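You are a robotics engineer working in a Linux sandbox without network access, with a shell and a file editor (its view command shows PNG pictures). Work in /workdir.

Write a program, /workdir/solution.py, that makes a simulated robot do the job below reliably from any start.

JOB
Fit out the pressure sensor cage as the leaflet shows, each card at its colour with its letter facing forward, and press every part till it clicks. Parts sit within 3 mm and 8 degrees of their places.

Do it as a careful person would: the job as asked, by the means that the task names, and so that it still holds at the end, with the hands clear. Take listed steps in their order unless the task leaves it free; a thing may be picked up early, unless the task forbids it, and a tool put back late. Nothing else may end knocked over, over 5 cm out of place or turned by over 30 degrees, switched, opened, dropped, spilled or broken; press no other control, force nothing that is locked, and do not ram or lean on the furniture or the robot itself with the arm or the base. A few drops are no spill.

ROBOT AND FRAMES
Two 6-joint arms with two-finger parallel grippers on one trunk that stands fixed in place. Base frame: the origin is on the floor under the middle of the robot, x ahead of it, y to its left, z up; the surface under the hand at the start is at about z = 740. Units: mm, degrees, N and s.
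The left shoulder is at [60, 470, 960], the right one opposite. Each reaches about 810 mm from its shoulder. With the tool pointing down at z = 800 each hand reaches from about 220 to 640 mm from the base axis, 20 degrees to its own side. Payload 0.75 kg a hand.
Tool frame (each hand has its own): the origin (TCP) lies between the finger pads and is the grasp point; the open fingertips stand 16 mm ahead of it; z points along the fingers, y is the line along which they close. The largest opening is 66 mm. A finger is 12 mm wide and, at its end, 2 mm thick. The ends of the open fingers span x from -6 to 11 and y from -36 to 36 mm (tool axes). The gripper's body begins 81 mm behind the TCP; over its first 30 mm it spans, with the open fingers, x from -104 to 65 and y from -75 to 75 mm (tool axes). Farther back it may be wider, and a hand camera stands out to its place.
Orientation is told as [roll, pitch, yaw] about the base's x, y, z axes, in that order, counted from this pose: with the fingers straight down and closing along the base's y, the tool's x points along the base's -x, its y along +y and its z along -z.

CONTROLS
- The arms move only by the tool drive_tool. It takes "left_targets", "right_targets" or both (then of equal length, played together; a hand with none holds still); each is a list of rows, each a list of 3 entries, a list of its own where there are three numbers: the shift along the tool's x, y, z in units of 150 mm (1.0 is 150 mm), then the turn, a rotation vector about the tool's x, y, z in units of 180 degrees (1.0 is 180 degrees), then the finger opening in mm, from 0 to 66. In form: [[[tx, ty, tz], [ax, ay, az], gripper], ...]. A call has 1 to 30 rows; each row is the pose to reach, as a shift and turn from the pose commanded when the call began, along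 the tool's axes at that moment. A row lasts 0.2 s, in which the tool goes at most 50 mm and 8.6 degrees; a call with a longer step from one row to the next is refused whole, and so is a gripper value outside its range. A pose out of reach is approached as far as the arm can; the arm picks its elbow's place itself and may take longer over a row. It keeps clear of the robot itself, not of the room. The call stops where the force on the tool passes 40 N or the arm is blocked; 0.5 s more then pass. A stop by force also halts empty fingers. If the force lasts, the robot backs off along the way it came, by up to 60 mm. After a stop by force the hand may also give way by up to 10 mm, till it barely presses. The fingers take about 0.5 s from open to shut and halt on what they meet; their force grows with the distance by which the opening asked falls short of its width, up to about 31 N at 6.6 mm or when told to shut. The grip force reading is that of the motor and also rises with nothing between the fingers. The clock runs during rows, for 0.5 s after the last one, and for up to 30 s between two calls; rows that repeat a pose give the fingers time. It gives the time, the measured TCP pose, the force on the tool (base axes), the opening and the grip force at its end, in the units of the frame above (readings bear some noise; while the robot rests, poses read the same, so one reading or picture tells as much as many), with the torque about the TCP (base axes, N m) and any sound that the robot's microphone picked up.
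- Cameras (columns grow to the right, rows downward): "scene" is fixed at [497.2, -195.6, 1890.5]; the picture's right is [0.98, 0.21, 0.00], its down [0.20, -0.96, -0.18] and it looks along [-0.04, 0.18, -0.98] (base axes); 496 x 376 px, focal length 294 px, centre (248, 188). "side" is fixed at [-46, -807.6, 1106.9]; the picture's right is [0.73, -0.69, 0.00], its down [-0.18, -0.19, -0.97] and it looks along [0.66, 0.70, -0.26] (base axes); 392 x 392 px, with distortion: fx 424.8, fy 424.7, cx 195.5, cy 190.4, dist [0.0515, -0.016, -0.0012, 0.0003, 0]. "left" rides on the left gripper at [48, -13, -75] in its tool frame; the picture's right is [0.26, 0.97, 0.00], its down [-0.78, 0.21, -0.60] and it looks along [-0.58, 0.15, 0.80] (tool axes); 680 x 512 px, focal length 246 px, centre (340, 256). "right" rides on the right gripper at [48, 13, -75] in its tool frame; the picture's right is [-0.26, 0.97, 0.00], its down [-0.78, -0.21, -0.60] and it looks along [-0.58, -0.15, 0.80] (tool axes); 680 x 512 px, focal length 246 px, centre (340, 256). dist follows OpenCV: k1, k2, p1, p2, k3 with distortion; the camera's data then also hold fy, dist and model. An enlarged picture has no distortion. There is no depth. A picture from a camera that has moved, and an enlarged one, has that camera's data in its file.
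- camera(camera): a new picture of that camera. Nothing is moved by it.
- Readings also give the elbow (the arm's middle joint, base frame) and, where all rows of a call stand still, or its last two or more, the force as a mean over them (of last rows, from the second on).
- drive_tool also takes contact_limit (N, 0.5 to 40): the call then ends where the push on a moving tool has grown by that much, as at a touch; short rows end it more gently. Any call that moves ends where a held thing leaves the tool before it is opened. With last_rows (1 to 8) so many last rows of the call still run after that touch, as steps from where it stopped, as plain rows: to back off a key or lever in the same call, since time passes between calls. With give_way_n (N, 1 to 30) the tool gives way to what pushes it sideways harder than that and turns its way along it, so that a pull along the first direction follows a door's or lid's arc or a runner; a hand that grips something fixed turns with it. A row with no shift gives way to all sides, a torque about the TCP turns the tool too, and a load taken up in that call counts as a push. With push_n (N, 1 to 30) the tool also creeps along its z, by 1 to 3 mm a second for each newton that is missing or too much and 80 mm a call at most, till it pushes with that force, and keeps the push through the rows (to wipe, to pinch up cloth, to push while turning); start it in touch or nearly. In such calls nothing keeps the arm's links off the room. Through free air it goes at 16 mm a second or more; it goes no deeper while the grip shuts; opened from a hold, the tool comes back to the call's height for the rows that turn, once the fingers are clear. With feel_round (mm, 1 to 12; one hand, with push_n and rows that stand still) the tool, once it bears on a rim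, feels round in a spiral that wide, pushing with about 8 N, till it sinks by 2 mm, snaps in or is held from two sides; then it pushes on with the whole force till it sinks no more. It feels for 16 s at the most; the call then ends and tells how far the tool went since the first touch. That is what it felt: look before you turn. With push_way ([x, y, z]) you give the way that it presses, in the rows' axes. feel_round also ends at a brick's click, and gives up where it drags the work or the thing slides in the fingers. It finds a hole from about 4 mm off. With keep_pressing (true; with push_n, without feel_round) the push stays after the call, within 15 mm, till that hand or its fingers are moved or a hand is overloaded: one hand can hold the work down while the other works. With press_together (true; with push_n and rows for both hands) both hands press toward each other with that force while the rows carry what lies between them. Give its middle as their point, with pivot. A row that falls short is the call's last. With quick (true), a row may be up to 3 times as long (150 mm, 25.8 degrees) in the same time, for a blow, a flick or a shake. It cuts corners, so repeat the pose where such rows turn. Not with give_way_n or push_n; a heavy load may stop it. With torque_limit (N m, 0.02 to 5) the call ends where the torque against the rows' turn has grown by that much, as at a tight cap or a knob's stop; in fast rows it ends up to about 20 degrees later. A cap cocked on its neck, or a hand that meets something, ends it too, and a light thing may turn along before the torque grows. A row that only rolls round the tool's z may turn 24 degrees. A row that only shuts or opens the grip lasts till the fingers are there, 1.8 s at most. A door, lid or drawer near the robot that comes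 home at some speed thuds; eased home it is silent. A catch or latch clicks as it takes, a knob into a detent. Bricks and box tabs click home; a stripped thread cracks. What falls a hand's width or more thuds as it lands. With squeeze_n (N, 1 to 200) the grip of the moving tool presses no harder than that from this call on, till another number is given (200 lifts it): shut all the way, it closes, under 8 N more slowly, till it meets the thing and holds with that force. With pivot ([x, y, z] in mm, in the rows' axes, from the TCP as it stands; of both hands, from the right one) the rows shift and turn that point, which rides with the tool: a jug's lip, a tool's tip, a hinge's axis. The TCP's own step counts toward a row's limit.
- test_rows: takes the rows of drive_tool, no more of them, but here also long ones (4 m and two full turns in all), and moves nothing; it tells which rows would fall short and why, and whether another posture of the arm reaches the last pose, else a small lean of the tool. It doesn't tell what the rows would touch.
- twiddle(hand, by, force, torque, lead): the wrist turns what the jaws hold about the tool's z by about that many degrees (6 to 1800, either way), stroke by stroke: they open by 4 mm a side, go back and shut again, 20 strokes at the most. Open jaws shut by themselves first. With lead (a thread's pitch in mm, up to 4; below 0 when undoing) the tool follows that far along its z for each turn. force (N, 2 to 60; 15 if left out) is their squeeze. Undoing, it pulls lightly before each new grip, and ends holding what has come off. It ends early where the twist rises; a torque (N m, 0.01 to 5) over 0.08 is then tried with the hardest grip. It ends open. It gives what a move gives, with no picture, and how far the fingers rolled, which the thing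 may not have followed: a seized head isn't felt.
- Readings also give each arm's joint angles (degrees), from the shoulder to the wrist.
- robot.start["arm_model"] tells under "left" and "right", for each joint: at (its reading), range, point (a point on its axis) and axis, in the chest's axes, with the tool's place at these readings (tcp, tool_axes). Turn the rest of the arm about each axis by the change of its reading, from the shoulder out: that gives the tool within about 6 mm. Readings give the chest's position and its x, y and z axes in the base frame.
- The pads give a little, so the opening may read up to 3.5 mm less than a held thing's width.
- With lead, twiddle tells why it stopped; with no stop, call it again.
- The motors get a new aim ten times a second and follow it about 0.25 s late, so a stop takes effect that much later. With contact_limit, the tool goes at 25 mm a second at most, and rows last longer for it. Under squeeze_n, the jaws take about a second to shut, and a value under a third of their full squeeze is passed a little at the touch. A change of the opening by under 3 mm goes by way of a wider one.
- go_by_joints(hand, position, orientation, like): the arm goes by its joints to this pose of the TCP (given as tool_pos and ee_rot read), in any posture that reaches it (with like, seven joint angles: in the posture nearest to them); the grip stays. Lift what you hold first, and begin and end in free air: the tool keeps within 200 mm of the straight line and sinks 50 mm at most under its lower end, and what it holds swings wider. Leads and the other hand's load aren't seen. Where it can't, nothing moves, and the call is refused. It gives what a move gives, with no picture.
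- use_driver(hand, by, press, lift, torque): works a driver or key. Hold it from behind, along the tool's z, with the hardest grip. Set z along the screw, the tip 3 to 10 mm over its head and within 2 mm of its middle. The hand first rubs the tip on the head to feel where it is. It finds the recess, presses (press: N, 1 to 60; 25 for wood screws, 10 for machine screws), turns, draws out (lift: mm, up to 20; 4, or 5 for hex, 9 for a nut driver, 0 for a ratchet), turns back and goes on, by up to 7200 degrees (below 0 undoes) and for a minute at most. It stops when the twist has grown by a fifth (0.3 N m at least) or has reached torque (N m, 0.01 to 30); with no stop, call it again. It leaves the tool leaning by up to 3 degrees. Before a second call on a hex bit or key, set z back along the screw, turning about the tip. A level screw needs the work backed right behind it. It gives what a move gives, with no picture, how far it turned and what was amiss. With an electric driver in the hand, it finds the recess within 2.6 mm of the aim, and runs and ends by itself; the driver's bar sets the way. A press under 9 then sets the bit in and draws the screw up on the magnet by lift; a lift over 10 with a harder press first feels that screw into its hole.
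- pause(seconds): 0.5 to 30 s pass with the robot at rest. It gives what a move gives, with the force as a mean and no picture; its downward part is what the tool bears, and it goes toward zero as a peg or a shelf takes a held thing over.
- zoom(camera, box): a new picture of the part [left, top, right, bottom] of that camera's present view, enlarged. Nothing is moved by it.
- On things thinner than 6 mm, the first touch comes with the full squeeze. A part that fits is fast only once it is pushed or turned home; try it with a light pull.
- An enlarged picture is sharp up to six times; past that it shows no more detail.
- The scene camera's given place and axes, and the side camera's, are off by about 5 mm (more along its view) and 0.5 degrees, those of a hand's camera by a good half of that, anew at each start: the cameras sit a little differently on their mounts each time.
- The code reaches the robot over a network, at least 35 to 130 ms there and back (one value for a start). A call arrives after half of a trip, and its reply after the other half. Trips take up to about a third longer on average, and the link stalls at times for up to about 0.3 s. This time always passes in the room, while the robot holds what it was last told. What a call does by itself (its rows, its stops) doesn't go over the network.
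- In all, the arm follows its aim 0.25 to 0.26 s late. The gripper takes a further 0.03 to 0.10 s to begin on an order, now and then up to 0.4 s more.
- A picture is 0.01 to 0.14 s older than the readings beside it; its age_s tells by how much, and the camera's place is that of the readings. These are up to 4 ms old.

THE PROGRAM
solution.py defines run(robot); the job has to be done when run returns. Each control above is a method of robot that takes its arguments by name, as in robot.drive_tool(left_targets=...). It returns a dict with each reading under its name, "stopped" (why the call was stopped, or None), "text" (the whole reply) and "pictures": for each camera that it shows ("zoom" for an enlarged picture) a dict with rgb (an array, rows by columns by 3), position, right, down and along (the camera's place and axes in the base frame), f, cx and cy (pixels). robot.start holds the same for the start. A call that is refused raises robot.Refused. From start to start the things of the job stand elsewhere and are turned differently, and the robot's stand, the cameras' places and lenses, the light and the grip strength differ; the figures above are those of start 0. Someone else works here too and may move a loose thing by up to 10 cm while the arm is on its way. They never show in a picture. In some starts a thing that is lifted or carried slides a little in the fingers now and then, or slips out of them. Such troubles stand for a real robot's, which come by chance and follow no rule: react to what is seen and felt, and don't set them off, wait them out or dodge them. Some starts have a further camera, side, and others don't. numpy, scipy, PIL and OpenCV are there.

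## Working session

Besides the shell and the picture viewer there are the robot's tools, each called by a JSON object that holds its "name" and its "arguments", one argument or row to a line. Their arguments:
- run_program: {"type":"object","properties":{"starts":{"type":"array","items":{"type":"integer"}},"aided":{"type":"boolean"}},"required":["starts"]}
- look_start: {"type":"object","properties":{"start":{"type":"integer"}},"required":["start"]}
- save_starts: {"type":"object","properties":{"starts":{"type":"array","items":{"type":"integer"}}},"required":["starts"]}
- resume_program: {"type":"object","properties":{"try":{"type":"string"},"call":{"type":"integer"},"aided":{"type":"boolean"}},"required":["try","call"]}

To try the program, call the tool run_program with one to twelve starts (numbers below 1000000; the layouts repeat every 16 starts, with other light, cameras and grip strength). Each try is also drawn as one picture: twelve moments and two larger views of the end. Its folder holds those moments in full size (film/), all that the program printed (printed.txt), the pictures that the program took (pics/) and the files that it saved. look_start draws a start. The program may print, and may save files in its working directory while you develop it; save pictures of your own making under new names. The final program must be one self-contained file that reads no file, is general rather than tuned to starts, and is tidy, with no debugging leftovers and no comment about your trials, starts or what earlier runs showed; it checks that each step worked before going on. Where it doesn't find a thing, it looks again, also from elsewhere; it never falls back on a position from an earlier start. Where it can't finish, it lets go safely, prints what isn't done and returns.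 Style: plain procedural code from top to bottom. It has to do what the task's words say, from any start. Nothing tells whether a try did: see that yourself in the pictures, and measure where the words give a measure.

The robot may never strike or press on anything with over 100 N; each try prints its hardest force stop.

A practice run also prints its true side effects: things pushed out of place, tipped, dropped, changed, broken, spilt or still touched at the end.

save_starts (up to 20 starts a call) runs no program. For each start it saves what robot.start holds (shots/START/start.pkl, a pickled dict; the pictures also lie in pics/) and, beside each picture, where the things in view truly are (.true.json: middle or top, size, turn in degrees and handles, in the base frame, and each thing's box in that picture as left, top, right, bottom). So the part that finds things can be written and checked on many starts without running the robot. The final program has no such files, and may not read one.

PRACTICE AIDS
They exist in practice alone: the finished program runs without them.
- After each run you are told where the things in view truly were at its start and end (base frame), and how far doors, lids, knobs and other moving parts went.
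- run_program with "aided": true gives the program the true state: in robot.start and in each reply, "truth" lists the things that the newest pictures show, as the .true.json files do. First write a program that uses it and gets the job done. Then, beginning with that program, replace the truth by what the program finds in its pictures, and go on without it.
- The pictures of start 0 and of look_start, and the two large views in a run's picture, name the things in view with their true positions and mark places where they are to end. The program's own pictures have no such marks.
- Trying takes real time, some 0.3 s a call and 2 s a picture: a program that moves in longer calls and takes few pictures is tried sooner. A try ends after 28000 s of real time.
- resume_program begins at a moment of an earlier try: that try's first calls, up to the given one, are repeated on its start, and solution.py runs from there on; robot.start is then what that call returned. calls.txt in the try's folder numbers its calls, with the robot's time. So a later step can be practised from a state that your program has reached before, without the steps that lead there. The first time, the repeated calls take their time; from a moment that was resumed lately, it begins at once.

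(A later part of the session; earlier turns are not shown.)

View /workdir/dev/m.png

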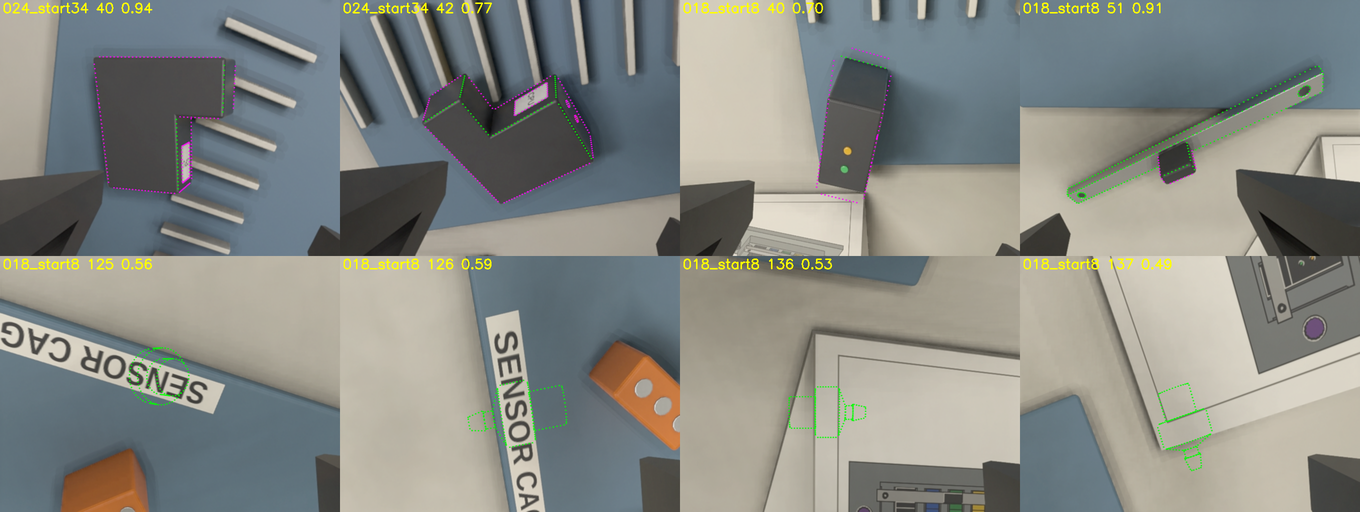

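```bash
cd /workdir && sed -n '/ 62.4 /,/ 123.4 /p' runs/024_start32/log.txt | grep -E "#|sight" | cut -c1-150 | head; grep -E "sight" runs/024_start32/log.txt | tail -6; grep "look cage" runs/024_start32/log.txt | head -3 | cut -c1-140
```

```text
  62.4     . sight right cage 4.2
  66.2 #1 FIND scene
  71.1 #2 inspect filter of the red card share 0.94 moved [5.8 3.6 0.9 1.4 1.3 8.6] at [ 409.9 -108.4  740.8] up 1.0
  77.3 #3 look filter of the red card share 0.96 moved [ 2.2 -1.   0.8  0.4  0.2  0.5] at [ 412.  -109.4  741.6] up 1.0
  85.5 #4 held filter of the red card share 0.96 moved [-0.7 -0.3 -0.1  0.2  0.2  0. ] at [ 322.6 -296.9  768. ] up 1.0
  90.7 #5 look filter of the red card share 0.95 moved [-0.9  0.8  0.6  0.5 -0.1  0.4] at [ 317.8 -300.3  740.6] up 1.0
  93.3 #6 inspect fuse carrier share 0.88 moved [ 8.3  3.2 -1.8  1.2  0.1  6.1] at [424.5 -59.2 738. ] up 1.0
  98.5 #7 look fuse carrier share 0.87 moved [ 2.6 -1.1  0.2  0.3  0.   0.2] at [427.  -60.2 738.2] up 1.0
 107.7 #8 held fuse carrier share 0.87 moved [-0.1 -0.4  0.6  0.4  0.1 -0. ] at [ 345.6 -248.1  769.1] up 1.0
 113.7 #9 look fuse carrier share 0.81 moved [-2.6 -0.1 -0.6  0.8 -0.2 -3.1] at [ 338.5 -254.   739.4] up 1.0
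  44.4     . sight right parts board 17.7
  47.5     . sight right parts board 10.6
  53.1     . sight right parts board 6.7
  55.6     . sight right cage 8.2
  59.0     . sight right cage 10.4
  62.4     . sight right cage 4.2
 123.4 #10 look cage share 0.36 moved [-2.1  4.6  0.8  0.3  2.2 -3.7] at [595.8  50.2 740.2] up 1.0
 132.4 #12 look cage share 0.91 moved [-0.2 -0.   0.9  0.2  0.1 -0. ] at [583.6  51.  740.2] up 1.0
 150.5 #13 look cage share 0.89 moved [ 3.5 -0.3 -0.1 -0.1  0.2  0.1] at [330.8  32.4 739.9] up 1.0
```

```bash
cd /workdir && wc -l src/*.py dev/logs.py
```

```text
   67 src/10_geom.py
  145 src/20_model.py
  137 src/30_vision.py
  193 src/40_parts.py
  219 src/50_arm.py
   78 src/55_room.py
  166 src/60_look.py
  260 src/65_find.py
  104 src/70_plan.py
  164 src/80_handle.py
  185 src/85_fit.py
   86 src/88_cage.py
   73 src/90_job.py
   77 dev/logs.py
 1954 total
```

```bash
cd /workdir && cat src/10_geom.py src/20_model.py src/30_vision.py
```

```text
import re
from functools import lru_cache
from itertools import groupby, product
from types import SimpleNamespace

import cv2
import numpy as np
from scipy.optimize import least_squares
from scipy.spatial.transform import Rotation

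# ---------------------------------------------------------------- poses
# A pose is a 4 x 4 matrix; lengths are in mm and angles in degrees.

X, Y, Z = np.eye(3)
DOWN = np.diag([-1.0, 1.0, -1.0])  # tool axes with the fingers straight down
inv = np.linalg.inv
norm = np.linalg.norm


def unit(v):
    v = np.asarray(v, float)
    return v / np.maximum(norm(v, axis=-1, keepdims=True), 1e-9)


def turn(vector):
    return Rotation.from_rotvec(vector, degrees=True).as_matrix()


def turn_of(R):
    return Rotation.from_matrix(R[:3, :3]).as_rotvec(degrees=True)


def pose(p=(0, 0, 0), R=None):
    T = np.eye(4)
    T[:3, 3] = p
    if R is not None:
        T[:3, :3] = R
    return T


def flat_pose(x, y, z, yaw=0.0):
    return pose((x, y, z), turn(Z * yaw))


def yaw_of(T):
    return np.degrees(np.arctan2(T[1, 0], T[0, 0]))


def apply(T, points):
    return np.asarray(points, float) @ T[:3, :3].T + T[:3, 3]


def from_six(d):
    return pose(d[:3], turn(d[3:6]))


def to_six(T):
    return np.r_[T[:3, 3], turn_of(T)]


def angle_between(a, b):
    return np.degrees(np.arccos(np.clip(np.sum(unit(a) * unit(b), -1), -1, 1)))


def wrap(angle, period=360.0):
    return (angle + period / 2) % period - period / 2


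# ---------------------------------------------------------------- shape models
# A model holds solids (for hiding) and sample points on its edges (for fitting).
# Each sample is a row: point, tangent, the two faces' normals, rounding, hue, weight.

PLAIN = np.zeros(3)


def hue_of(rgb):
    v = np.log(np.asarray(rgb, float) + 25)
    return unit(v - v.mean())


def edge_rows(points, tangent, n1, n2, rounding=0.0, hue=PLAIN, weight=1.0):
    count = len(points)
    parts = [points, tangent, n1, n2, [rounding], hue, [weight]]
    return np.hstack([np.broadcast_to(np.asarray(a, float), (count, np.shape(a)[-1])) for a in parts])


def line_rows(a, b, n1, n2, spacing, **look):
    a, b = np.asarray(a, float), np.asarray(b, float)
    count = max(2, int(round(norm(b - a) / spacing)))
    t = (np.arange(count)[:, None] + 0.5) / count
    return edge_rows(a + t * (b - a), unit(b - a), n1, n2, **look)


def ring_rows(x, y, z, radius, up, spacing, flat=False, **look):
    a = np.linspace(0, 2 * np.pi, max(12, int(2 * np.pi * radius / spacing)), endpoint=False)
    out = np.stack([np.cos(a), np.sin(a), 0 * a], 1)
    rounding = look.get("rounding", 0.0)
    points = [x, y, z - up * rounding] + (radius - rounding) * out
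    return edge_rows(points, np.cross(Z, out), up * Z, out * (1e-3 if flat else 1), **look)


def new_model(spacing):
    return {"spacing": spacing, "boxes": [], "tubes": [], "rows": [], "marks": []}


def add_box(model, xs, ys, zs, rounding=0.0, edges=True, **look):
    lo, hi = np.sort(np.array([xs, ys, zs], float), 1).T
    model["boxes"].append((lo, hi, rounding))
    for k in range(3 if edges else 0):
        i, j = (k + 1) % 3, (k + 2) % 3
        for si in (-1, 1):
            for sj in (-1, 1):
                a, b = lo + rounding, hi - rounding
                a[i] = b[i] = b[i] if si > 0 else a[i]
                a[j] = b[j] = b[j] if sj > 0 else a[j]
                n1, n2 = si * np.eye(3)[i], sj * np.eye(3)[j]
                model["rows"].append(line_rows(a, b, n1, n2, model["spacing"], rounding=rounding, **look))


def add_tube(model, x, y, zs, radii, rounding=0.0, **look):
    radii = np.broadcast_to(radii, 2)
    model["tubes"].append((x, y, *zs, *radii, rounding, look))
    for z, radius, up in zip(zs, radii, (-1, 1)):
        model["rows"].append(ring_rows(x, y, z, radius, up, model["spacing"], rounding=rounding, **look))


def add_label(model, centre, u, v, **look):
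    """A flat rectangle with half sides u and v that faces along u x v."""
    centre, u, v = (np.asarray(a, float) for a in (centre, u, v))
    face = unit(np.cross(u, v))
    for out, along in ((u, v), (-u, v), (v, u), (-v, u)):
        ends = centre + out - along, centre + out + along
        model["marks"].append(line_rows(*ends, face, 1e-3 * unit(out), model["spacing"], **look))


def add_spot(model, x, y, z, radius, up=1, **look):
    model["marks"].append(ring_rows(x, y, z, radius, up, model["spacing"], flat=True, **look))


def distances(model, points):
    """How far each point is from the model's solids (below 0 inside them)."""
    nearest = np.full(len(points), np.inf)
    excesses = [np.maximum(lo - points, points - hi) for lo, hi, _ in model["boxes"]]
    for x, y, z0, z1, r0, r1, _, _ in model["tubes"]:
        z = points[:, 2]
        radial = norm(points[:, :2] - (x, y), axis=1) - np.interp(z, (z0, z1), (r0, r1))
        excesses.append(np.c_[radial, np.maximum(z0 - z, z - z1)])
    for excess in excesses:
        nearest = np.minimum(nearest, norm(np.maximum(excess, 0), axis=1) + np.minimum(excess.max(1), 0))
    return nearest


def finish_model(model):
    """Drops the edges that are buried or lie flush with a neighbour."""
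    rows = np.vstack(model["rows"])
    n1, n2 = rows[:, 6:9], rows[:, 9:12]
    corner = rows[:, :3] + rows[:, 12:13] * (n1 + n2)
    filled = sum(distances(model, corner + 0.3 * (a * n1 + b * n2)) < 0 for a in (-1, 1) for b in (-1, 1))
    model["rows"] = np.vstack([rows[(filled <= 1) | (filled == 3)]] + model["marks"])
    model["corners"] = corner
    extremes = np.vstack([corner] + [box[:2] for box in model["boxes"]])
    model["bounds"], model["radius"] = np.array([extremes.min(0), extremes.max(0)]), norm(extremes, axis=1).max()
    return model


def hidden_by(model, points, eye):
    """Which points the model's solids hide from the eye (all in the model's frame)."""
    ray = eye - points
    ray[np.abs(ray) < 1e-9] = 1e-9
    hit = np.zeros(len(points), bool)
    for lo, hi, rounding in model["boxes"]:
        slack = 0.12 + 0.32 * rounding
        a, b = (lo + slack - points) / ray, (hi - slack - points) / ray
        hit |= np.maximum(np.minimum(a, b).max(1), 0) < np.minimum(np.maximum(a, b).min(1), 1)
    for x, y, z0, z1, r0, r1, rounding, _ in model["tubes"]:
        slack = 0.12 + 0.32 * rounding
        a, b = (z0 + slack - points[:, 2]) / ray[:, 2], (z1 - slack - points[:, 2]) / ray[:, 2]
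        first, last = np.maximum(np.minimum(a, b), 0), np.minimum(np.maximum(a, b), 1)
        start, way = points[:, :2] - (x, y), ray[:, :2]
        t = np.clip(-np.sum(start * way, 1) / np.sum(way * way, 1), first, last)
        hit |= (first < last) & (norm(start + t[:, None] * way, axis=1) < min(r0, r1) - slack)
    return hit


def outline(model, eye):
    """The edges that face the eye: points, outward directions, hues and weights."""
    rows = [model["rows"]]
    for x, y, z0, z1, r0, r1, rounding, look in model["tubes"]:
        to_eye = eye[:2] - (x, y)
        slope = (r1 - r0) / (z1 - z0)
        cosine = (r0 + slope * (eye[2] - z0)) / max(norm(to_eye), 1e-6)
        for side in (-1, 1) if abs(cosine) < 0.95 else ():
            a = np.arctan2(to_eye[1], to_eye[0]) + side * np.arccos(cosine)
            out = np.array([np.cos(a), np.sin(a), 0])
            ends = [x, y, z0 + rounding] + r0 * out, [x, y, z1 - rounding] + r1 * out
            rows.append(line_rows(*ends, unit(eye - ends[0]), out, model["spacing"], **look))
    rows = np.vstack(rows)
    points, tangent, n1, n2 = (rows[:, k:k + 3] for k in (0, 3, 6, 9))
    view = unit(eye - points)
    face1, face2 = np.sum(n1 * view, 1), np.sum(n2 * view, 1)
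    flat = norm(n2, axis=1) < 0.5
    crease = (np.minimum(face1, face2) > 0.02) & ~flat
    out = unit(np.cross(tangent, view))
    out *= np.where(np.sum(out * np.where(flat[:, None], n2, n1 + n2), 1) < 0, -1, 1)[:, None]
    points = points + rows[:, 12:13] * np.where(crease[:, None], unit(n1 + n2), out)
    hue = np.where(crease[:, None], 0, rows[:, 13:16])
    weight = rows[:, 16] * np.where(crease, 0.6 / (1 + rows[:, 12]), 1)
    seen = np.where(flat, face1 > 0.15, np.maximum(face1, face2) > 0.05)
    seen &= (np.abs(np.sum(tangent * view, 1)) < 0.97) & (weight > 0)
    seen[seen] = ~hidden_by(model, points[seen] + 0.3 * view[seen], eye)
    return points[seen], out[seen], hue[seen], weight[seen]


# ---------------------------------------------------------------- fitting models to pictures
# A view is a picture with its lens; poses of things are given in the camera's frame here.


def make_view(picture):
    rgb = cv2.GaussianBlur(picture["rgb"].astype(np.float32), (0, 0), 0.8)
    return {"rgb": rgb, "f": picture["f"], "c": np.array([picture["cx"], picture["cy"]]) - 0.5}


def project(view, points):
    return view["c"] + view["f"] * points[..., :2] / np.maximum(points[..., 2:], 1.0)


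def visible_edges(view, model, T, others=()):
    """Edge samples of the model at T that show in the view: points (model frame), pixels, normals, hues, weights."""
    points, out, hue, weight = outline(model, inv(T)[:3, 3])
    in_camera = apply(T, points)
    pixels = project(view, in_camera)
    normals = unit(project(view, apply(T, points + 0.01 * out)) - pixels)
    height, width = view["rgb"].shape[:2]
    seen = np.all((pixels > 4) & (pixels < (width - 5, height - 5)), 1) & (in_camera[:, 2] > 15)
    for other, place in others:
        back = inv(place)
        nearer = in_camera[seen] - 0.5 * unit(in_camera[seen])
        seen[seen] = ~hidden_by(other, apply(back, nearer), back[:3, 3])
    return points[seen], pixels[seen], normals[seen], hue[seen], weight[seen]


def edge_peaks(view, pixels, normals, hue, reach):
    """Offsets (pixels, along the normals) and strengths (0 to 1) of the edges near each sample."""
    steps = np.arange(-reach - 2, reach + 3, dtype=np.float32)
    profile = 0
    for side in (-1.3, 0, 1.3):
        at = pixels[:, None] + steps[:, None] * normals[:, None] + side * (normals[:, None, ::-1] * (1, -1))
        profile = profile + cv2.remap(view["rgb"], at.astype(np.float32), None, cv2.INTER_LINEAR,
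                                      borderMode=cv2.BORDER_REPLICATE) / 3
    outer, inner = profile[:, 2:], profile[:, :-2]
    change = (inner - outer) / (0.5 * (inner + outer) + 25)
    tinted = norm(hue, axis=1)[:, None] > 0
    strength = np.where(tinted, 1.5 * np.einsum("nlc,nc->nl", change, hue), norm(change, axis=2) / 1.7)
    sharp = norm(inner - outer, axis=2)
    before, middle, after = sharp[:, :-2], sharp[:, 1:-1], sharp[:, 2:]
    peak = (middle >= before) & (middle > after)
    offsets = steps[2:-2] + np.where(peak, 0.5 * (before - after) / np.minimum(before - 2 * middle + after, -1e-6), 0)
    strength = np.maximum(strength[:, 1:-1] - 0.008, 0) * peak
    return offsets, strength / (strength + 0.06)


def pixel_jacobian(view, T, points, normals):
    """How each sample moves along its normal for a small shift and turn in the model's frame."""
    p = apply(T, points)
    along = view["f"] / p[:, 2:] * np.c_[normals, -np.sum(normals * p[:, :2], 1) / p[:, 2]] @ T[:3, :3]
    return np.c_[along, np.radians(np.cross(points, along))]


def fit_pose(view, model, T, prior, spread, reach, others=()):
    """Pulls the model's edges onto the picture's edges, from reach (mm) away at the most.

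    The pose is held near the prior by its covariance (spread). Gives the pose, the information matrix
    of the picture alone, the share of edges that were found, and the evidence, which grows with their number.
    """
    stiffness = inv(spread)
    for stage in (1.0, 0.45, 0.2, 0.0):
        points, pixels, normals, hue, weight = visible_edges(view, model, T, others)
        if len(points) < 6:
            return SimpleNamespace(pose=T, information=np.zeros((6, 6)), share=0.0, evidence=-np.inf)
        scale = view["f"] / np.median(apply(T, points)[:, 2])
        finest = max(0.8, 0.16 * scale)
        width = max(finest, 0.5 * stage * reach * scale)
        offsets, strength = edge_peaks(view, pixels, normals, hue, int(2.5 * width) + 2)
        for shrink in (1.0, 1.0, 0.8, 0.65, 0.5):
            now = np.sum((project(view, apply(T, points)) - pixels) * normals, 1)
            sigma = max(finest, width * shrink)
            gaps = offsets - now[:, None]
            likely = strength * np.exp(-0.5 * (gaps / sigma) ** 2)
            mass = likely.sum(1)
            gap = np.sum(likely * gaps, 1) / (mass + 1e-9)
            trust = weight * mass / (mass + 0.25) / (6 * max(sigma, 0.25 * scale) ** 2)
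            J = pixel_jacobian(view, T, points, normals)
            information = J.T @ (trust[:, None] * J)
            pull = J.T @ (trust * gap) - stiffness @ to_six(inv(prior) @ T)
            T = T @ from_six(np.linalg.solve(information + stiffness, pull))
    share = weight @ np.minimum(likely.max(1) / 0.3, 1) / weight.sum() * min(1, len(points) / 40)
    return SimpleNamespace(pose=T, information=information, share=share, evidence=(share - 0.55) * weight.sum())


def likeliest(fits):
    return max(fits, key=lambda fit: fit.evidence)


def response_maps(view, hues, shrink):
    """Edge strength for each hue and each of 16 directions, on a reduced picture."""
    small = cv2.resize(view["rgb"], None, fx=1 / shrink, fy=1 / shrink, interpolation=cv2.INTER_AREA)
    logs = np.log(small + 25)
    gx, gy = (cv2.Sobel(logs, cv2.CV_32F, *d, scale=0.25) for d in ((1, 0), (0, 1)))
    maps = {}
    for key, hue in enumerate(hues):
        a, b = (1.5 * g @ hue.astype(np.float32) if hue.any() else g.mean(2) for g in (gx, gy))
        size = np.hypot(a, b) + 1e-6
        for k in range(16):
            along = -(a * np.float32(np.cos(k * np.pi / 8)) + b * np.float32(np.sin(k * np.pi / 8))) / size
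            along = np.maximum(along, 0) if hue.any() else np.abs(along)
            value = along ** 6 * size / (size + 0.08)
            maps[key, k] = cv2.GaussianBlur(cv2.dilate(value, np.ones((2, 2), np.uint8)), (3, 3), 0.7)
    return maps


def search_pose(view, model, guesses, span, others, grain):
    """Slides each guess (base frame) on its level by up to span mm, to where it suits the picture; gives the best first."""
    camera, centre = view["pose"], model["bounds"].mean(0)
    scale = view["f"] / max(apply(inv(camera) @ guesses[0], centre)[2], 20)
    shrink = max(1.0, grain * scale)
    reach = int(span * scale / shrink) + 1
    hues = np.unique(np.vstack([PLAIN, model["rows"][:, 13:16]]), axis=0)
    maps = {key: np.pad(m, reach + 1, constant_values=0.1) for key, m in response_maps(view, hues, shrink).items()}
    away = np.hypot(*np.mgrid[-reach:reach + 1, -reach:reach + 1]) / reach
    results = []
    for guess, T in zip(guesses, inv(camera) @ guesses):
        _, pixels, normals, hue, weight = visible_edges(view, model, T, others)
        if len(pixels) < 8:
            continue
        chosen = slice(None, None, len(pixels) // 400 + 1)
        cells = ((pixels[chosen] + 0.5) / shrink).astype(int) + 1
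        bins = np.round(np.arctan2(normals[chosen, 1], normals[chosen, 0]) * 8 / np.pi).astype(int) % 16
        keys = np.argmin(norm(hue[chosen, None] - hues, axis=2), 1)
        score = np.zeros(away.shape, np.float32)
        for (u, v), k, key, w in zip(cells, bins, keys, weight[chosen]):
            score += np.float32(w) * maps[key, k][v:v + 2 * reach + 1, u:u + 2 * reach + 1]
        score *= (1 - 0.1 * away ** 2) / weight[chosen].sum()
        row, column = np.unravel_index(score.argmax(), score.shape)
        middle = apply(T, centre)
        shift = np.array([column - reach, row - reach, 0]) * shrink * middle[2] / view["f"]
        before, after = np.array([middle, middle + shift]) @ camera[:3, :3].T
        results.append((score.max() * weight.sum() ** 0.4, pose(after * before[2] / after[2] - before) @ guess))
    return [T for _, T in sorted(results, key=lambda pair: -pair[0])]
```

```bash
cd /workdir && cat src/40_parts.py src/50_arm.py src/55_room.py
```

```text
# ---------------------------------------------------------------- the things of the job

RGB = {"red": (190, 40, 35), "yellow": (220, 180, 25), "green": (35, 140, 65), "blue": (30, 70, 185),
       "orange": (215, 95, 30), "purple": (105, 50, 150), "board": (70, 105, 140), "brass": (170, 130, 55)}
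# What the colours look like from above, beside a table of grey 140.
SHADE = {"red": (129, 35, 32), "yellow": (163, 136, 31), "green": (33, 94, 52), "blue": (33, 62, 138),
         "orange": (180, 92, 45), "purple": (92, 58, 135), "board": (66, 88, 114), "black": (34, 36, 40),
         "white": (195, 199, 207), "grey": (100, 107, 122)}
HUE = {name: hue_of(rgb) for name, rgb in RGB.items()}
DARK, BRIGHT = -np.ones(3) / 2.6, np.ones(3) / 2.6


@lru_cache(maxsize=None)
def finger_model(opening):
    """Both fingers in the tool frame, as stacked boxes that hide what lies behind them."""
    model = new_model(2.0)
    for side in (-1, 1):
        def across(*ys):
            return side * (opening / 2 + np.array(ys))
        for z in np.arange(16.0, -58, -5.3):
            back = 20.5 - z
            add_box(model, (-2 - 0.365 * back, 9 + 0.2 * back), across(0.1 * back - 0.9, min(2.4 + 0.445 * back, 27)),
                    (z - 5.6, z), edges=False)
        add_box(model, (10, 25), across(4.5, 27), (-59, -38), edges=False)
        add_box(model, (10, 28.5), across(5, 27), (-57, -44), edges=False)
        add_box(model, (-22, 22), across(5, 28), (-80, -57), edges=False)
    return model


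# The cage's frame: on the table under the plate's middle, x toward its back, y to the left.
SLOT_X, PLATE_TOP, RACK_TOP = 7.3, 14.0, 34.8
SLOT_Y = {"red": 70.05, "yellow": 37.05, "green": 4.0, "blue": -29.0, "black": -66.05}
PIN_X, PIN_Y, COLLAR_TOP, PIN_TOP = -16.9, 93.0, 39.8, 51.5
SOCKET_Y, SOCKET_TOP, HOLDER_TOP = 120.2, 25.7, 31.3
CARD_TOP, NIPPLE_X, BOARD_TOP = 66.0, 12.0, 8.0


def cage_model():
    model = new_model(3.5)
    add_box(model, (-55.2, 55.2), (-140, 140), (0.5, PLATE_TOP), rounding=1.4)
    rack = (PLATE_TOP, RACK_TOP)
    add_box(model, (-33, -27.5), (-100, 100), rack)
    add_box(model, (42.4, 48.1), (-100, 100), rack)
    ends = [100]
    for name, y in SLOT_Y.items():
        half = 13.75 if name == "black" else 9.75
        ends += [y + half, y - half]
        add_label(model, (-44.3, y, PLATE_TOP + 0.1), 8.15 * X, (half + 1.1) * Y, hue=HUE.get(name, DARK), weight=1.5)
        for side in (-1, 1):
            strip = [(x, y + 4 * side, PLATE_TOP + 0.1) for x in (-16, 30)]
            model["marks"].append(line_rows(*strip, Z, 1e-3 * side * Y, 3.5, hue=DARK, weight=0.5))
    for wall in np.reshape(ends + [-100], (6, 2)):
        add_box(model, (-27.5, 42.4), wall, rack)
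    socket = (PLATE_TOP, SOCKET_TOP)
    for side in (-1, 1):
        add_box(model, SLOT_X + side * np.array([16.9, 21.1]), (SOCKET_Y - 13, SOCKET_Y + 13), socket)
        add_box(model, (SLOT_X - 16.9, SLOT_X + 16.9), SOCKET_Y + side * np.array([8.75, 13]), socket)
        add_tube(model, PIN_X, side * PIN_Y, (RACK_TOP, COLLAR_TOP), 5.7, weight=0.6)
        add_tube(model, PIN_X, side * PIN_Y, (COLLAR_TOP, PIN_TOP - 0.6), 3.0, rounding=1.0, weight=0.6)
    add_tube(model, SLOT_X, -SOCKET_Y, (PLATE_TOP, HOLDER_TOP), 10.35, hue=DARK)
    add_spot(model, SLOT_X, -SOCKET_Y, HOLDER_TOP + 0.1, 4.6, hue=DARK)
    return finish_model(model)


def board_model(side):
    """The left board (side 1) has rails for the cards, the right one pegs and a block."""
    model = new_model(5.0)
    add_box(model, (-120, 120), (-130, 130), (0, BOARD_TOP), rounding=1.0, hue=HUE["board"])
    add_label(model, (-110.5, 0, BOARD_TOP + 0.1), 6.2 * X, 55 * Y, weight=0.5)
    if side > 0:
        for y in (113, 87, 63, 37, 13, -13, -37, -63, -85, -119):
            add_box(model, (-14, 34), (y - 2, y + 2), (BOARD_TOP, 20), edges=False)
    else:
        add_box(model, (-77, -53), (-67, -43), (BOARD_TOP, 26), edges=False)
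        for y in (90, 30, -30, -90):
            add_box(model, (2.5, 7.5), (y - 2.5, y + 2.5), (BOARD_TOP, 15), edges=False)
    return finish_model(model)


# The parts' frames: at the middle of the foot, with the axes that they have in the cage.


def card_model(colour):
    model = new_model(2.0)
    half, look = (13, {"hue": DARK, "rounding": 2.2}) if colour == "black" else (9, {"hue": HUE[colour], "rounding": 1.7})
    add_box(model, (-34, 34), (-half, half), (0, 26), **look)
    add_box(model, (-10, 34), (-half, half), (18, CARD_TOP), **look)
    add_label(model, (-10.1, 0, 51), 10 * Z, 7 * Y, hue=BRIGHT)
    if colour == "black":
        add_spot(model, 2, 0, CARD_TOP + 0.3, 2, hue=HUE["green"])
        add_spot(model, 12, 0, CARD_TOP + 0.3, 2, hue=HUE["orange"])
    else:
        add_tube(model, NIPPLE_X, 0, (CARD_TOP, CARD_TOP + 8), 3, rounding=0.7)
    return finish_model(model)


def bar_model():
    model = new_model(3.0)
    add_box(model, (-7, 7), (-104, 104), (0, 8.2))
    add_box(model, (-5.8, 5.8), (-12.7, 12.7), (7.2, 33.5), rounding=2.3, hue=DARK, weight=2.0)
    for side in (-1, 1):
        add_spot(model, 0, side * PIN_Y, 8.25, 3.65)
    return finish_model(model)


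@lru_cache(maxsize=None)
def filter_model():
    model = new_model(1.2)
    add_tube(model, 0, 0, (0, 11.3), 6.55)
    add_tube(model, 0, 0, (11.3, 21.6), 10.5, rounding=0.5)
    add_tube(model, 0, 0, (21.6, 24.5), (10, 2.85), weight=0.3)
    add_tube(model, 0, 0, (24.5, 27.8), 2.85, weight=0.5)
    add_tube(model, 0, 0, (27.8, 33.4), (3.45, 2.3), weight=0.5)
    return finish_model(model)


def terminal_model():
    model = new_model(1.5)
    add_box(model, (-16, 16), (-8, 8), (0, 35.7), rounding=1.6, hue=HUE["orange"])
    for x in (-9.5, 0, 9.5):
        add_spot(model, x, 0, 36.15, 3, hue=-HUE["orange"])
    return finish_model(model)


def fuse_model():
    model = new_model(1.2)
    add_tube(model, 0, 0, (0, 16), 4, weight=0.5)
    add_tube(model, 0, 0, (16, 34), 9.5, rounding=1.0, hue=HUE["purple"])
    return finish_model(model)


def platform_model():
    model = new_model(200.0)
    add_box(model, (-300, 178), (-620, 620), (700, 838))
    return finish_model(model)


def tip_model():
    """The outlines of the wide open fingers' tips, as the hand's camera sees them."""
    model = new_model(1.5)
    front, edge, rear = np.array([(8.52, 33, 15.39), (8.32, 34.79, 15.39), (-1.33, 32.83, 14.96)])
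    heel, knuckle, middle = np.array([(-23.19, 38.96, -45), (15.83, 51.58, -22.4), (0, 41, -12)])
    for side in (-1, 1):
        for a, b in ((front, rear), (rear, heel), (edge, knuckle), (edge, front)):
            a, b, inner = np.array([a, b, middle]) * (1, side, 1)
            face = unit(np.array([48, 0, -75]) - a)
            out = unit(np.cross(b - a, face))
            out *= np.sign(out @ (a - inner))
            model["rows"].append(line_rows(a, b, face, 1e-3 * out, np.sqrt(norm(b - a) / 3), hue=DARK))
    return finish_model(model)


def new_thing(name, model, colour, **more):
    usual = {"pose": None, "last": np.array([400.0, 0, 740]), "sure": False, "seated": False, "side": 0,
             "hints": [], "big": model["radius"] > 140, "turns": [0], "rests": [np.eye(4)]}
    return SimpleNamespace(name=name, model=model, colour=colour, **{**usual, **more})


def new_part(name, model, colour, seat, depth, force, grips, rests, turns=(0,)):
    """A part goes depth mm into its seat (cage frame) under that force, and looks the same after each of its turns.

    A grip is the point between the pads, the closing axis, the width and a cost.
    A rest is a turn from upright in which the part can lie.
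    """
    rests = [pose(R=turn(v)) for v in [0 * Z] + rests]
    rests = [pose(-Z * apply(T, model["corners"])[:, 2].min()) @ T for T in rests]
    return new_thing(name, model, colour, seat=flat_pose(*seat), depth=depth, force=force, grips=grips, holds=None,
                     rests=rests, turns=list(turns))


def new_parts():
    """The parts in the leaflet's order."""
    parts, round_part = [], range(0, 360, 15)
    for colour, y in SLOT_Y.items():
        thickness = 26 if colour == "black" else 18
        grips = [((8, 0, 58), Y, thickness, 0), ((12, 0, 56), X, 44, 12), ((-20, 0, 13), Z, 26, 25),
                 ((-20, 0, 13), Y, thickness, 25), ((22, 0, 16), Y, thickness, 25)]
        parts.append(new_part(colour + " card", card_model(colour), colour, (SLOT_X, y, PLATE_TOP),
                              RACK_TOP - PLATE_TOP, 24, grips, [90 * X, -90 * X, 90 * Y]))
    grips = [((0, 0, 23), Y, 25.4, 0), ((0, 0, 23), X, 11.6, 6), ((0, 45, 4), X, 14, 25), ((0, -45, 4), X, 14, 25)]
    parts.append(new_part("lock bar", bar_model(), "black", (PIN_X, 0, COLLAR_TOP), PIN_TOP - COLLAR_TOP, 22,
                          grips, [92 * Y], (0, 180)))
    for colour in list(SLOT_Y)[:4]:
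        seat = SLOT_X + NIPPLE_X, SLOT_Y[colour], PLATE_TOP + CARD_TOP
        parts.append(new_part(f"filter of the {colour} card", filter_model(), "white", seat, 8, 13,
                              [((0, 0, 16.5), Y, 21, 0)], [90 * Y], round_part))
    grips = [((0, 0, 26), Y, 16, 0), ((0, 0, 26), X, 32, 3)]
    parts.append(new_part("terminal block", terminal_model(), "orange", (SLOT_X, SOCKET_Y, PLATE_TOP),
                          SOCKET_TOP - PLATE_TOP, 17, grips, [90 * X, 90 * Y, 180 * X], (0, 180)))
    parts.append(new_part("fuse carrier", fuse_model(), "purple", (SLOT_X, -SOCKET_Y, HOLDER_TOP - 16), 16, 19,
                          [((0, 0, 26), Y, 19, 0)], [90 * Y, 180 * Y], round_part))
    return parts

# ---------------------------------------------------------------- the arms
# Joint angles here are: heading, shoulder, elbow, forearm roll, wrist pitch, wrist roll.

bot = SimpleNamespace()  # the robot, its last reading, its arms and the things on the table
TABLE = 740.0
FLANGE = np.array([-Z, Y, X]).T
MOUNT = {"left": pose((48, -13, -75), turn((-31.1826, -23.9766, 72.4309))),
         "right": pose((48, 13, -75), turn((-25.6908, -33.3787, 100.7848)))}
LENS = {"f": 246.3, "size": np.array([680, 512])}


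class Trouble(Exception):
    """A step went wrong in a way that a new look and a new try may mend."""


def ask(control, **arguments):
    """Calls one of the robot's controls and counts the latches that were heard to take or to let go."""
    try:
        reply = getattr(bot.robot, control)(**arguments)
    except bot.robot.Refused as refusal:
        raise Trouble(f"{control} was refused: {refusal}") from None
    heard = " ".join(re.findall("heard:.*", reply["text"]))
    bot.latches += len(re.findall("snap|click", heard)) - heard.count("pop")
    return reply


def about(axis, angle):
    c, s = np.cos(np.radians(angle)), np.sin(np.radians(angle))
    i, j = (axis + 1) % 3, (axis + 2) % 3
    R = np.eye(3)
    R[i, i], R[i, j], R[j, i], R[j, j] = c, -s, s, c
    return R


def chain(arm, q):
    """The tool's pose at these joint angles, and a point and the direction of each joint's axis."""
    R, p, points, axes = np.eye(3), arm.shoulder, [], []
    for axis, angle, length in zip((2, 1, 1, 0, 1, 0), q, arm.links):
        points.append(p)
        axes.append(R[:, axis])
        R = R @ about(axis, angle)
        p = p + length * R[:, 0]
    return pose(p, R @ FLANGE), np.array(points), np.array(axes)


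def tool_of(arm, q):
    return chain(arm, q)[0]


def joints_of(arm, T):
    _, upper, fore, _, _, hand = arm.links
    d = T[:3, 3] - hand * T[:3, 2] - arm.shoulder
    elbow = np.arccos(np.clip((d @ d - upper ** 2 - fore ** 2) / (2 * upper * fore), -1, 1))
    lift = -np.arcsin(d[2] / norm(d)) - np.arctan2(fore * np.sin(elbow), upper + fore * np.cos(elbow))
    q = np.degrees([np.arctan2(d[1], d[0]), lift, elbow])
    W = (about(2, q[0]) @ about(1, q[1] + q[2])).T @ T[:3, :3] @ FLANGE.T
    wrist = np.arctan2(W[1, 0], -W[2, 0]), np.arccos(np.clip(W[0, 0], -1, 1)), np.arctan2(W[0, 1], W[0, 2])
    return np.r_[q, np.degrees(wrist)]


def jacobian(arm, q, point):
    """Shift of the point (mm) and turn of the tool (degrees) for a degree of each joint."""
    _, points, axes = chain(arm, q)
    return np.c_[np.radians(np.cross(axes, point - points)), axes].T


def new_arm(name, start):
    spec = start["arm_model"][name]
    points = np.array(spec["point"] + [spec["tcp"]])[[1, 3, 5, 7]]
    upper, fore, hand = norm(np.diff(points, axis=0), axis=1)
    chest = pose(start["chest position"], np.transpose(start["chest axes"]))
    arm = SimpleNamespace(name=name, shoulder=apply(chest, points[0]), links=(0, upper, fore, 0, 0, hand),
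                          mount=MOUNT[name], error=np.zeros(18), sights=[], sag=SAG.copy(), slack=np.zeros(6),
                          opening=66.0, held=None, hold=None, width=0.0, origin=None)
    arm.aim = read_joints(arm)
    return arm


def sensed(arm, key):
    return np.array(bot.reading[f"{arm.name}_{key}"])


def gap_of(arm):
    return float(sensed(arm, "gripper_width"))


def read_joints(arm):
    R = Rotation.from_euler("xyz", sensed(arm, "ee_rot"), degrees=True).as_matrix() @ DOWN
    return joints_of(arm, pose(sensed(arm, "tool_pos"), R))


def true_tool(arm, q, error=None):
    """Where the tool really is at these readings; the error holds joint, shoulder and tool offsets."""
    joints, base, tool = np.reshape(arm.error if error is None else error, (3, 6))
    return pose(arm.shoulder) @ from_six(base) @ pose(-arm.shoulder) @ tool_of(arm, q + joints) @ from_six(tool)


def joints_for(arm, T):
    joints, base, tool = arm.error.reshape(3, 6)
    back = pose(arm.shoulder) @ inv(from_six(base)) @ pose(-arm.shoulder)
    return joints_of(arm, back @ T @ inv(from_six(tool))) - joints


def tool_pose(arm):
    return true_tool(arm, read_joints(arm))


# ---------------------------------------------------------------- moving
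# A joint's aim leads the joint by its sag, which is learnt, and by the slack taken up in its dead band.

PLAY = np.array([0.24, 0.6, 0.2, 0.08, 0.12, 0.18])  # half of each dead band
SAG = np.array([0.0, -0.6, -0.2, 0.0, 0.0, 0.0])
STIFFNESS = np.array([1.0, 4.0, 2.6, 1.0, 1.15, 0.2])  # N m for a degree


def drive(arm, aims, free=True, **options):
    """Runs the joints' aims as rows and tells whether all of them ran.

    With free, nothing should hold the hand back, so that the sag can be read from where it ends.
    """
    path = [arm.aim]
    for aim in aims:
        step = to_six(inv(tool_of(arm, path[-1])) @ tool_of(arm, aim))
        path += list(np.linspace(path[-1], aim, 2 + int(max(norm(step[:3]) / 44, norm(step[3:]) / 7.5)))[1:])
    while len(path) > 1:
        start = inv(tool_of(arm, path[0]))
        steps = np.array([to_six(start @ tool_of(arm, q)) for q in path[1:31]])
        count = int(np.sum(np.cumprod(norm(steps[:, 3:], axis=1) < 160)))
        rows = [[list(d[:3] / 150), list(d[3:] / 180), float(arm.opening)] for d in steps[:count]]
        bot.reading = ask("drive_tool", **{arm.name + "_targets": rows}, **options)
        for change in np.diff(path[:count + 1], axis=0):
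            arm.slack = np.clip(arm.slack + change, -PLAY, PLAY)
        path = path[count:]
        arm.aim = path[0]
        cut_short = bot.reading["stopped"] or "out of reach" in bot.reading["text"]
        if cut_short:
            arm.aim, arm.slack = read_joints(arm) + arm.sag, np.zeros(6)
        if arm.held is not None and gap_of(arm) < arm.width - 5:
            raise Trouble(f"the {arm.held.name} slipped")
        if free and bot.reading["stopped"]:
            raise Trouble(f"the {arm.name} hand was stopped on its way")
        if cut_short:
            return False
    if free:
        arm.sag += 0.8 * (arm.aim - read_joints(arm) - arm.slack - arm.sag)
    return True


def aim_for(arm, q, change):
    return q + arm.sag + np.clip(change / 0.08, -1, 1) * PLAY


def between(arm, q, goal, part):
    """Joint angles on the way from q to the goal, with the tool on a straight line."""
    start, end = tool_of(arm, q)[:3, 3], tool_of(arm, goal)[:3, 3]
    return joints_of(arm, pose(start + part * (end - start), tool_of(arm, q + part * (goal - q))[:3, :3]))


def move(arm, *poses, speed=190, rest=1, **options):
    """Takes the tool through the poses in straight lines (speed in mm a second)."""
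    aims, q = [], read_joints(arm)
    for T in poses:
        goal = joints_for(arm, T)
        length = norm(tool_of(arm, goal)[:3, 3] - tool_of(arm, q)[:3, 3])
        count = int(max(length / (0.2 * speed), np.abs(goal - q).max() / 6.5)) + 1
        way = [q] + [between(arm, q, goal, k / count) for k in range(1, count)] + [goal]
        aims += [aim_for(arm, b, b - a) for a, b in zip(way, way[1:])]
        q = goal
    return drive(arm, aims + aims[-1:] * rest, **options)


def nudge(arm, T, point, **options):
    """One small step toward the pose, most exact at the point (tool frame)."""
    q, now = read_joints(arm), tool_pose(arm)
    miss = np.r_[apply(T, point) - apply(now, point), turn_of(T @ inv(now))]
    weight = np.array([6, 6, 2.5, 2, 2, 3])
    J = jacobian(arm, q + arm.error[:6], apply(now, point)) * weight[:, None]
    change = np.linalg.solve(J.T @ J + np.diag([3, 3, 3, 1, 1, 1]), J.T @ (miss * weight))
    return drive(arm, [aim_for(arm, q + change, change)], **options)


def miss_of(arm, T, point):
    return apply(tool_pose(arm), point) - apply(T, point)


def settle(arm, T, point, across, height=1.5, tries=6):
    """Nudges till the point is within so many mm of where the pose puts it, across and in height."""
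    for _ in range(tries):
        miss = miss_of(arm, T, point)
        if norm(miss[:2]) < across and abs(miss[2]) < height and norm(turn_of(T @ inv(tool_pose(arm)))) < 1.0:
            return True
        if not nudge(arm, T, point):
            break
    return False


def set_opening(arm, opening, rows=2, **options):
    arm.opening = opening
    return drive(arm, [arm.aim] * rows, free=False, **options)


def push(arm, point, force):
    """Leans on the point (tool frame) with a force (N, base axes), each joint by its share."""
    q = read_joints(arm)
    torque = np.degrees(jacobian(arm, q, apply(tool_of(arm, q), point))[:3].T @ force) / 1000
    return drive(arm, [aim_for(arm, q + torque / STIFFNESS, torque)] * 2, free=False)


def arc_of(arm, point):
    """How the point (tool frame) moves for a degree of the shoulder."""
    return jacobian(arm, read_joints(arm) + arm.error[:6], apply(tool_pose(arm), point))[:3, 1]


def dip(arm, point, depth):
    """Lowers the point by the shoulder alone, along a known arc and with a few newtons at most; gives how far it sank."""
    before, change = apply(tool_pose(arm), point)[2], np.eye(6)[1] * depth / -arc_of(arm, point)[2]
    drive(arm, [aim_for(arm, read_joints(arm) + change, change)], free=False)
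    return before - apply(tool_pose(arm), point)[2]


# ---------------------------------------------------------------- room for the hand

PLATFORM = platform_model()
SPAN = 596.0  # the farthest that the wrist is sent from the shoulder


@lru_cache(maxsize=None)
def hand_points(opening):
    """Points on the fingers, the gripper's body and its camera, in the tool frame."""
    points = []
    for back in np.r_[0:36:3.0, 36:98:7.0]:
        for x in np.linspace(-2.5 - 0.365 * min(back, 60), 9 + 0.22 * back, 4 + int(back / 12)):
            for y in (0.04 * back, min(2 + 0.445 * back, 28)):
                points += [(x, side * (opening / 2 + y), 16 - back) for side in (-1, 1)]
    for xs, ys, zs in (((-104, -30), (-45, 45), (-111, -81)), ((-30, 65), (-75, 75), (-111, -81)),
                       ((30, 66), (-32, 32), (-81, -66)), ((-45, 45), (-45, 45), (-215, -160))):
        for x in np.linspace(*xs, 7):
            points += [(x, y, z) for y in np.linspace(*ys, 9) for z in zs]
    return np.array(points)


def gap_to_things(points, ignored=()):
    """The least distance of the points from the things and from the robot's stand, up to 40 mm."""
    least, low, high = 40.0, points.min(0), points.max(0)
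    solids = [(t.model, t.pose) for t in bot.things if t.pose is not None and not any(t is i for i in ignored)]
    for model, T in solids + [(PLATFORM, np.eye(4))]:
        if norm(np.clip(T[:3, 3], low, high) - T[:3, 3]) < model["radius"] + least:
            local = (points - T[:3, 3]) @ T[:3, :3]
            near = local[np.all((local > model["bounds"][0] - least) & (local < model["bounds"][1] + least), 1)]
            least = min(least, distances(model, near).min()) if len(near) else least
    return least


def room_for(points, ignored=()):
    return min(points[:, 2].min() - TABLE, gap_to_things(points, ignored))


def carried_points(arm):
    """The hand's points and those of what it holds."""
    if arm.held is None:
        return hand_points(round(max(arm.opening, gap_of(arm))))
    return np.vstack([hand_points(round(gap_of(arm))),
                      apply(arm.hold, arm.held.model["corners"][::2])])


def span_of(arm, T):
    return norm(T[..., :3, 3] - arm.links[5] * T[..., :3, 2] - arm.shoulder, axis=-1)


def within_reach(arm, T):
    """Pulls the pose in toward the shoulder where the arm is too short for it."""
    wrist = T[:3, 3] - arm.links[5] * T[:3, 2] - arm.shoulder
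    return pose(-unit(wrist) * max(0, norm(wrist) - SPAN)) @ T


def travel(arm, T, **options):
    """Goes to the pose by the lowest arch that keeps the hand and its load clear of everything."""
    points, now = carried_points(arm), tool_pose(arm)
    lowest = [apply(end, points)[:, 2].min() for end in (now, T)]
    for level in TABLE + np.array([0, 25, 45, 65, 90, 115, 140, 170, 210]):
        ends = [pose(Z * max(0, level - low)) @ end for end, low in zip((now, T), lowest)]
        ends = [within_reach(arm, end) if level > low else end for end, low in zip(ends, lowest)]
        q, goal = (joints_for(arm, end) for end in ends)
        count = 2 + int(norm(ends[0][:3, 3] - ends[1][:3, 3]) / 18 + np.abs(goal - q).max() / 8)
        way = (true_tool(arm, between(arm, q, goal, part)) for part in np.linspace(0, 1, count))
        if all(room_for(apply(place, points), [arm.held]) > 16 for place in way):
            break
    return move(arm, *[end for end, low in zip(ends, lowest) if level > low], T, **options)


def make_way_for(working):
    """Parks each arm but this one beside the stand."""
    for arm in bot.arms:
        home = pose(arm.shoulder * (0, 1.1, 0) + (220, 0, 980), DOWN)
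        if arm is not working and norm(tool_pose(arm)[:3, 3] - home[:3, 3]) > 40:
            travel(arm, home, rest=0)
```

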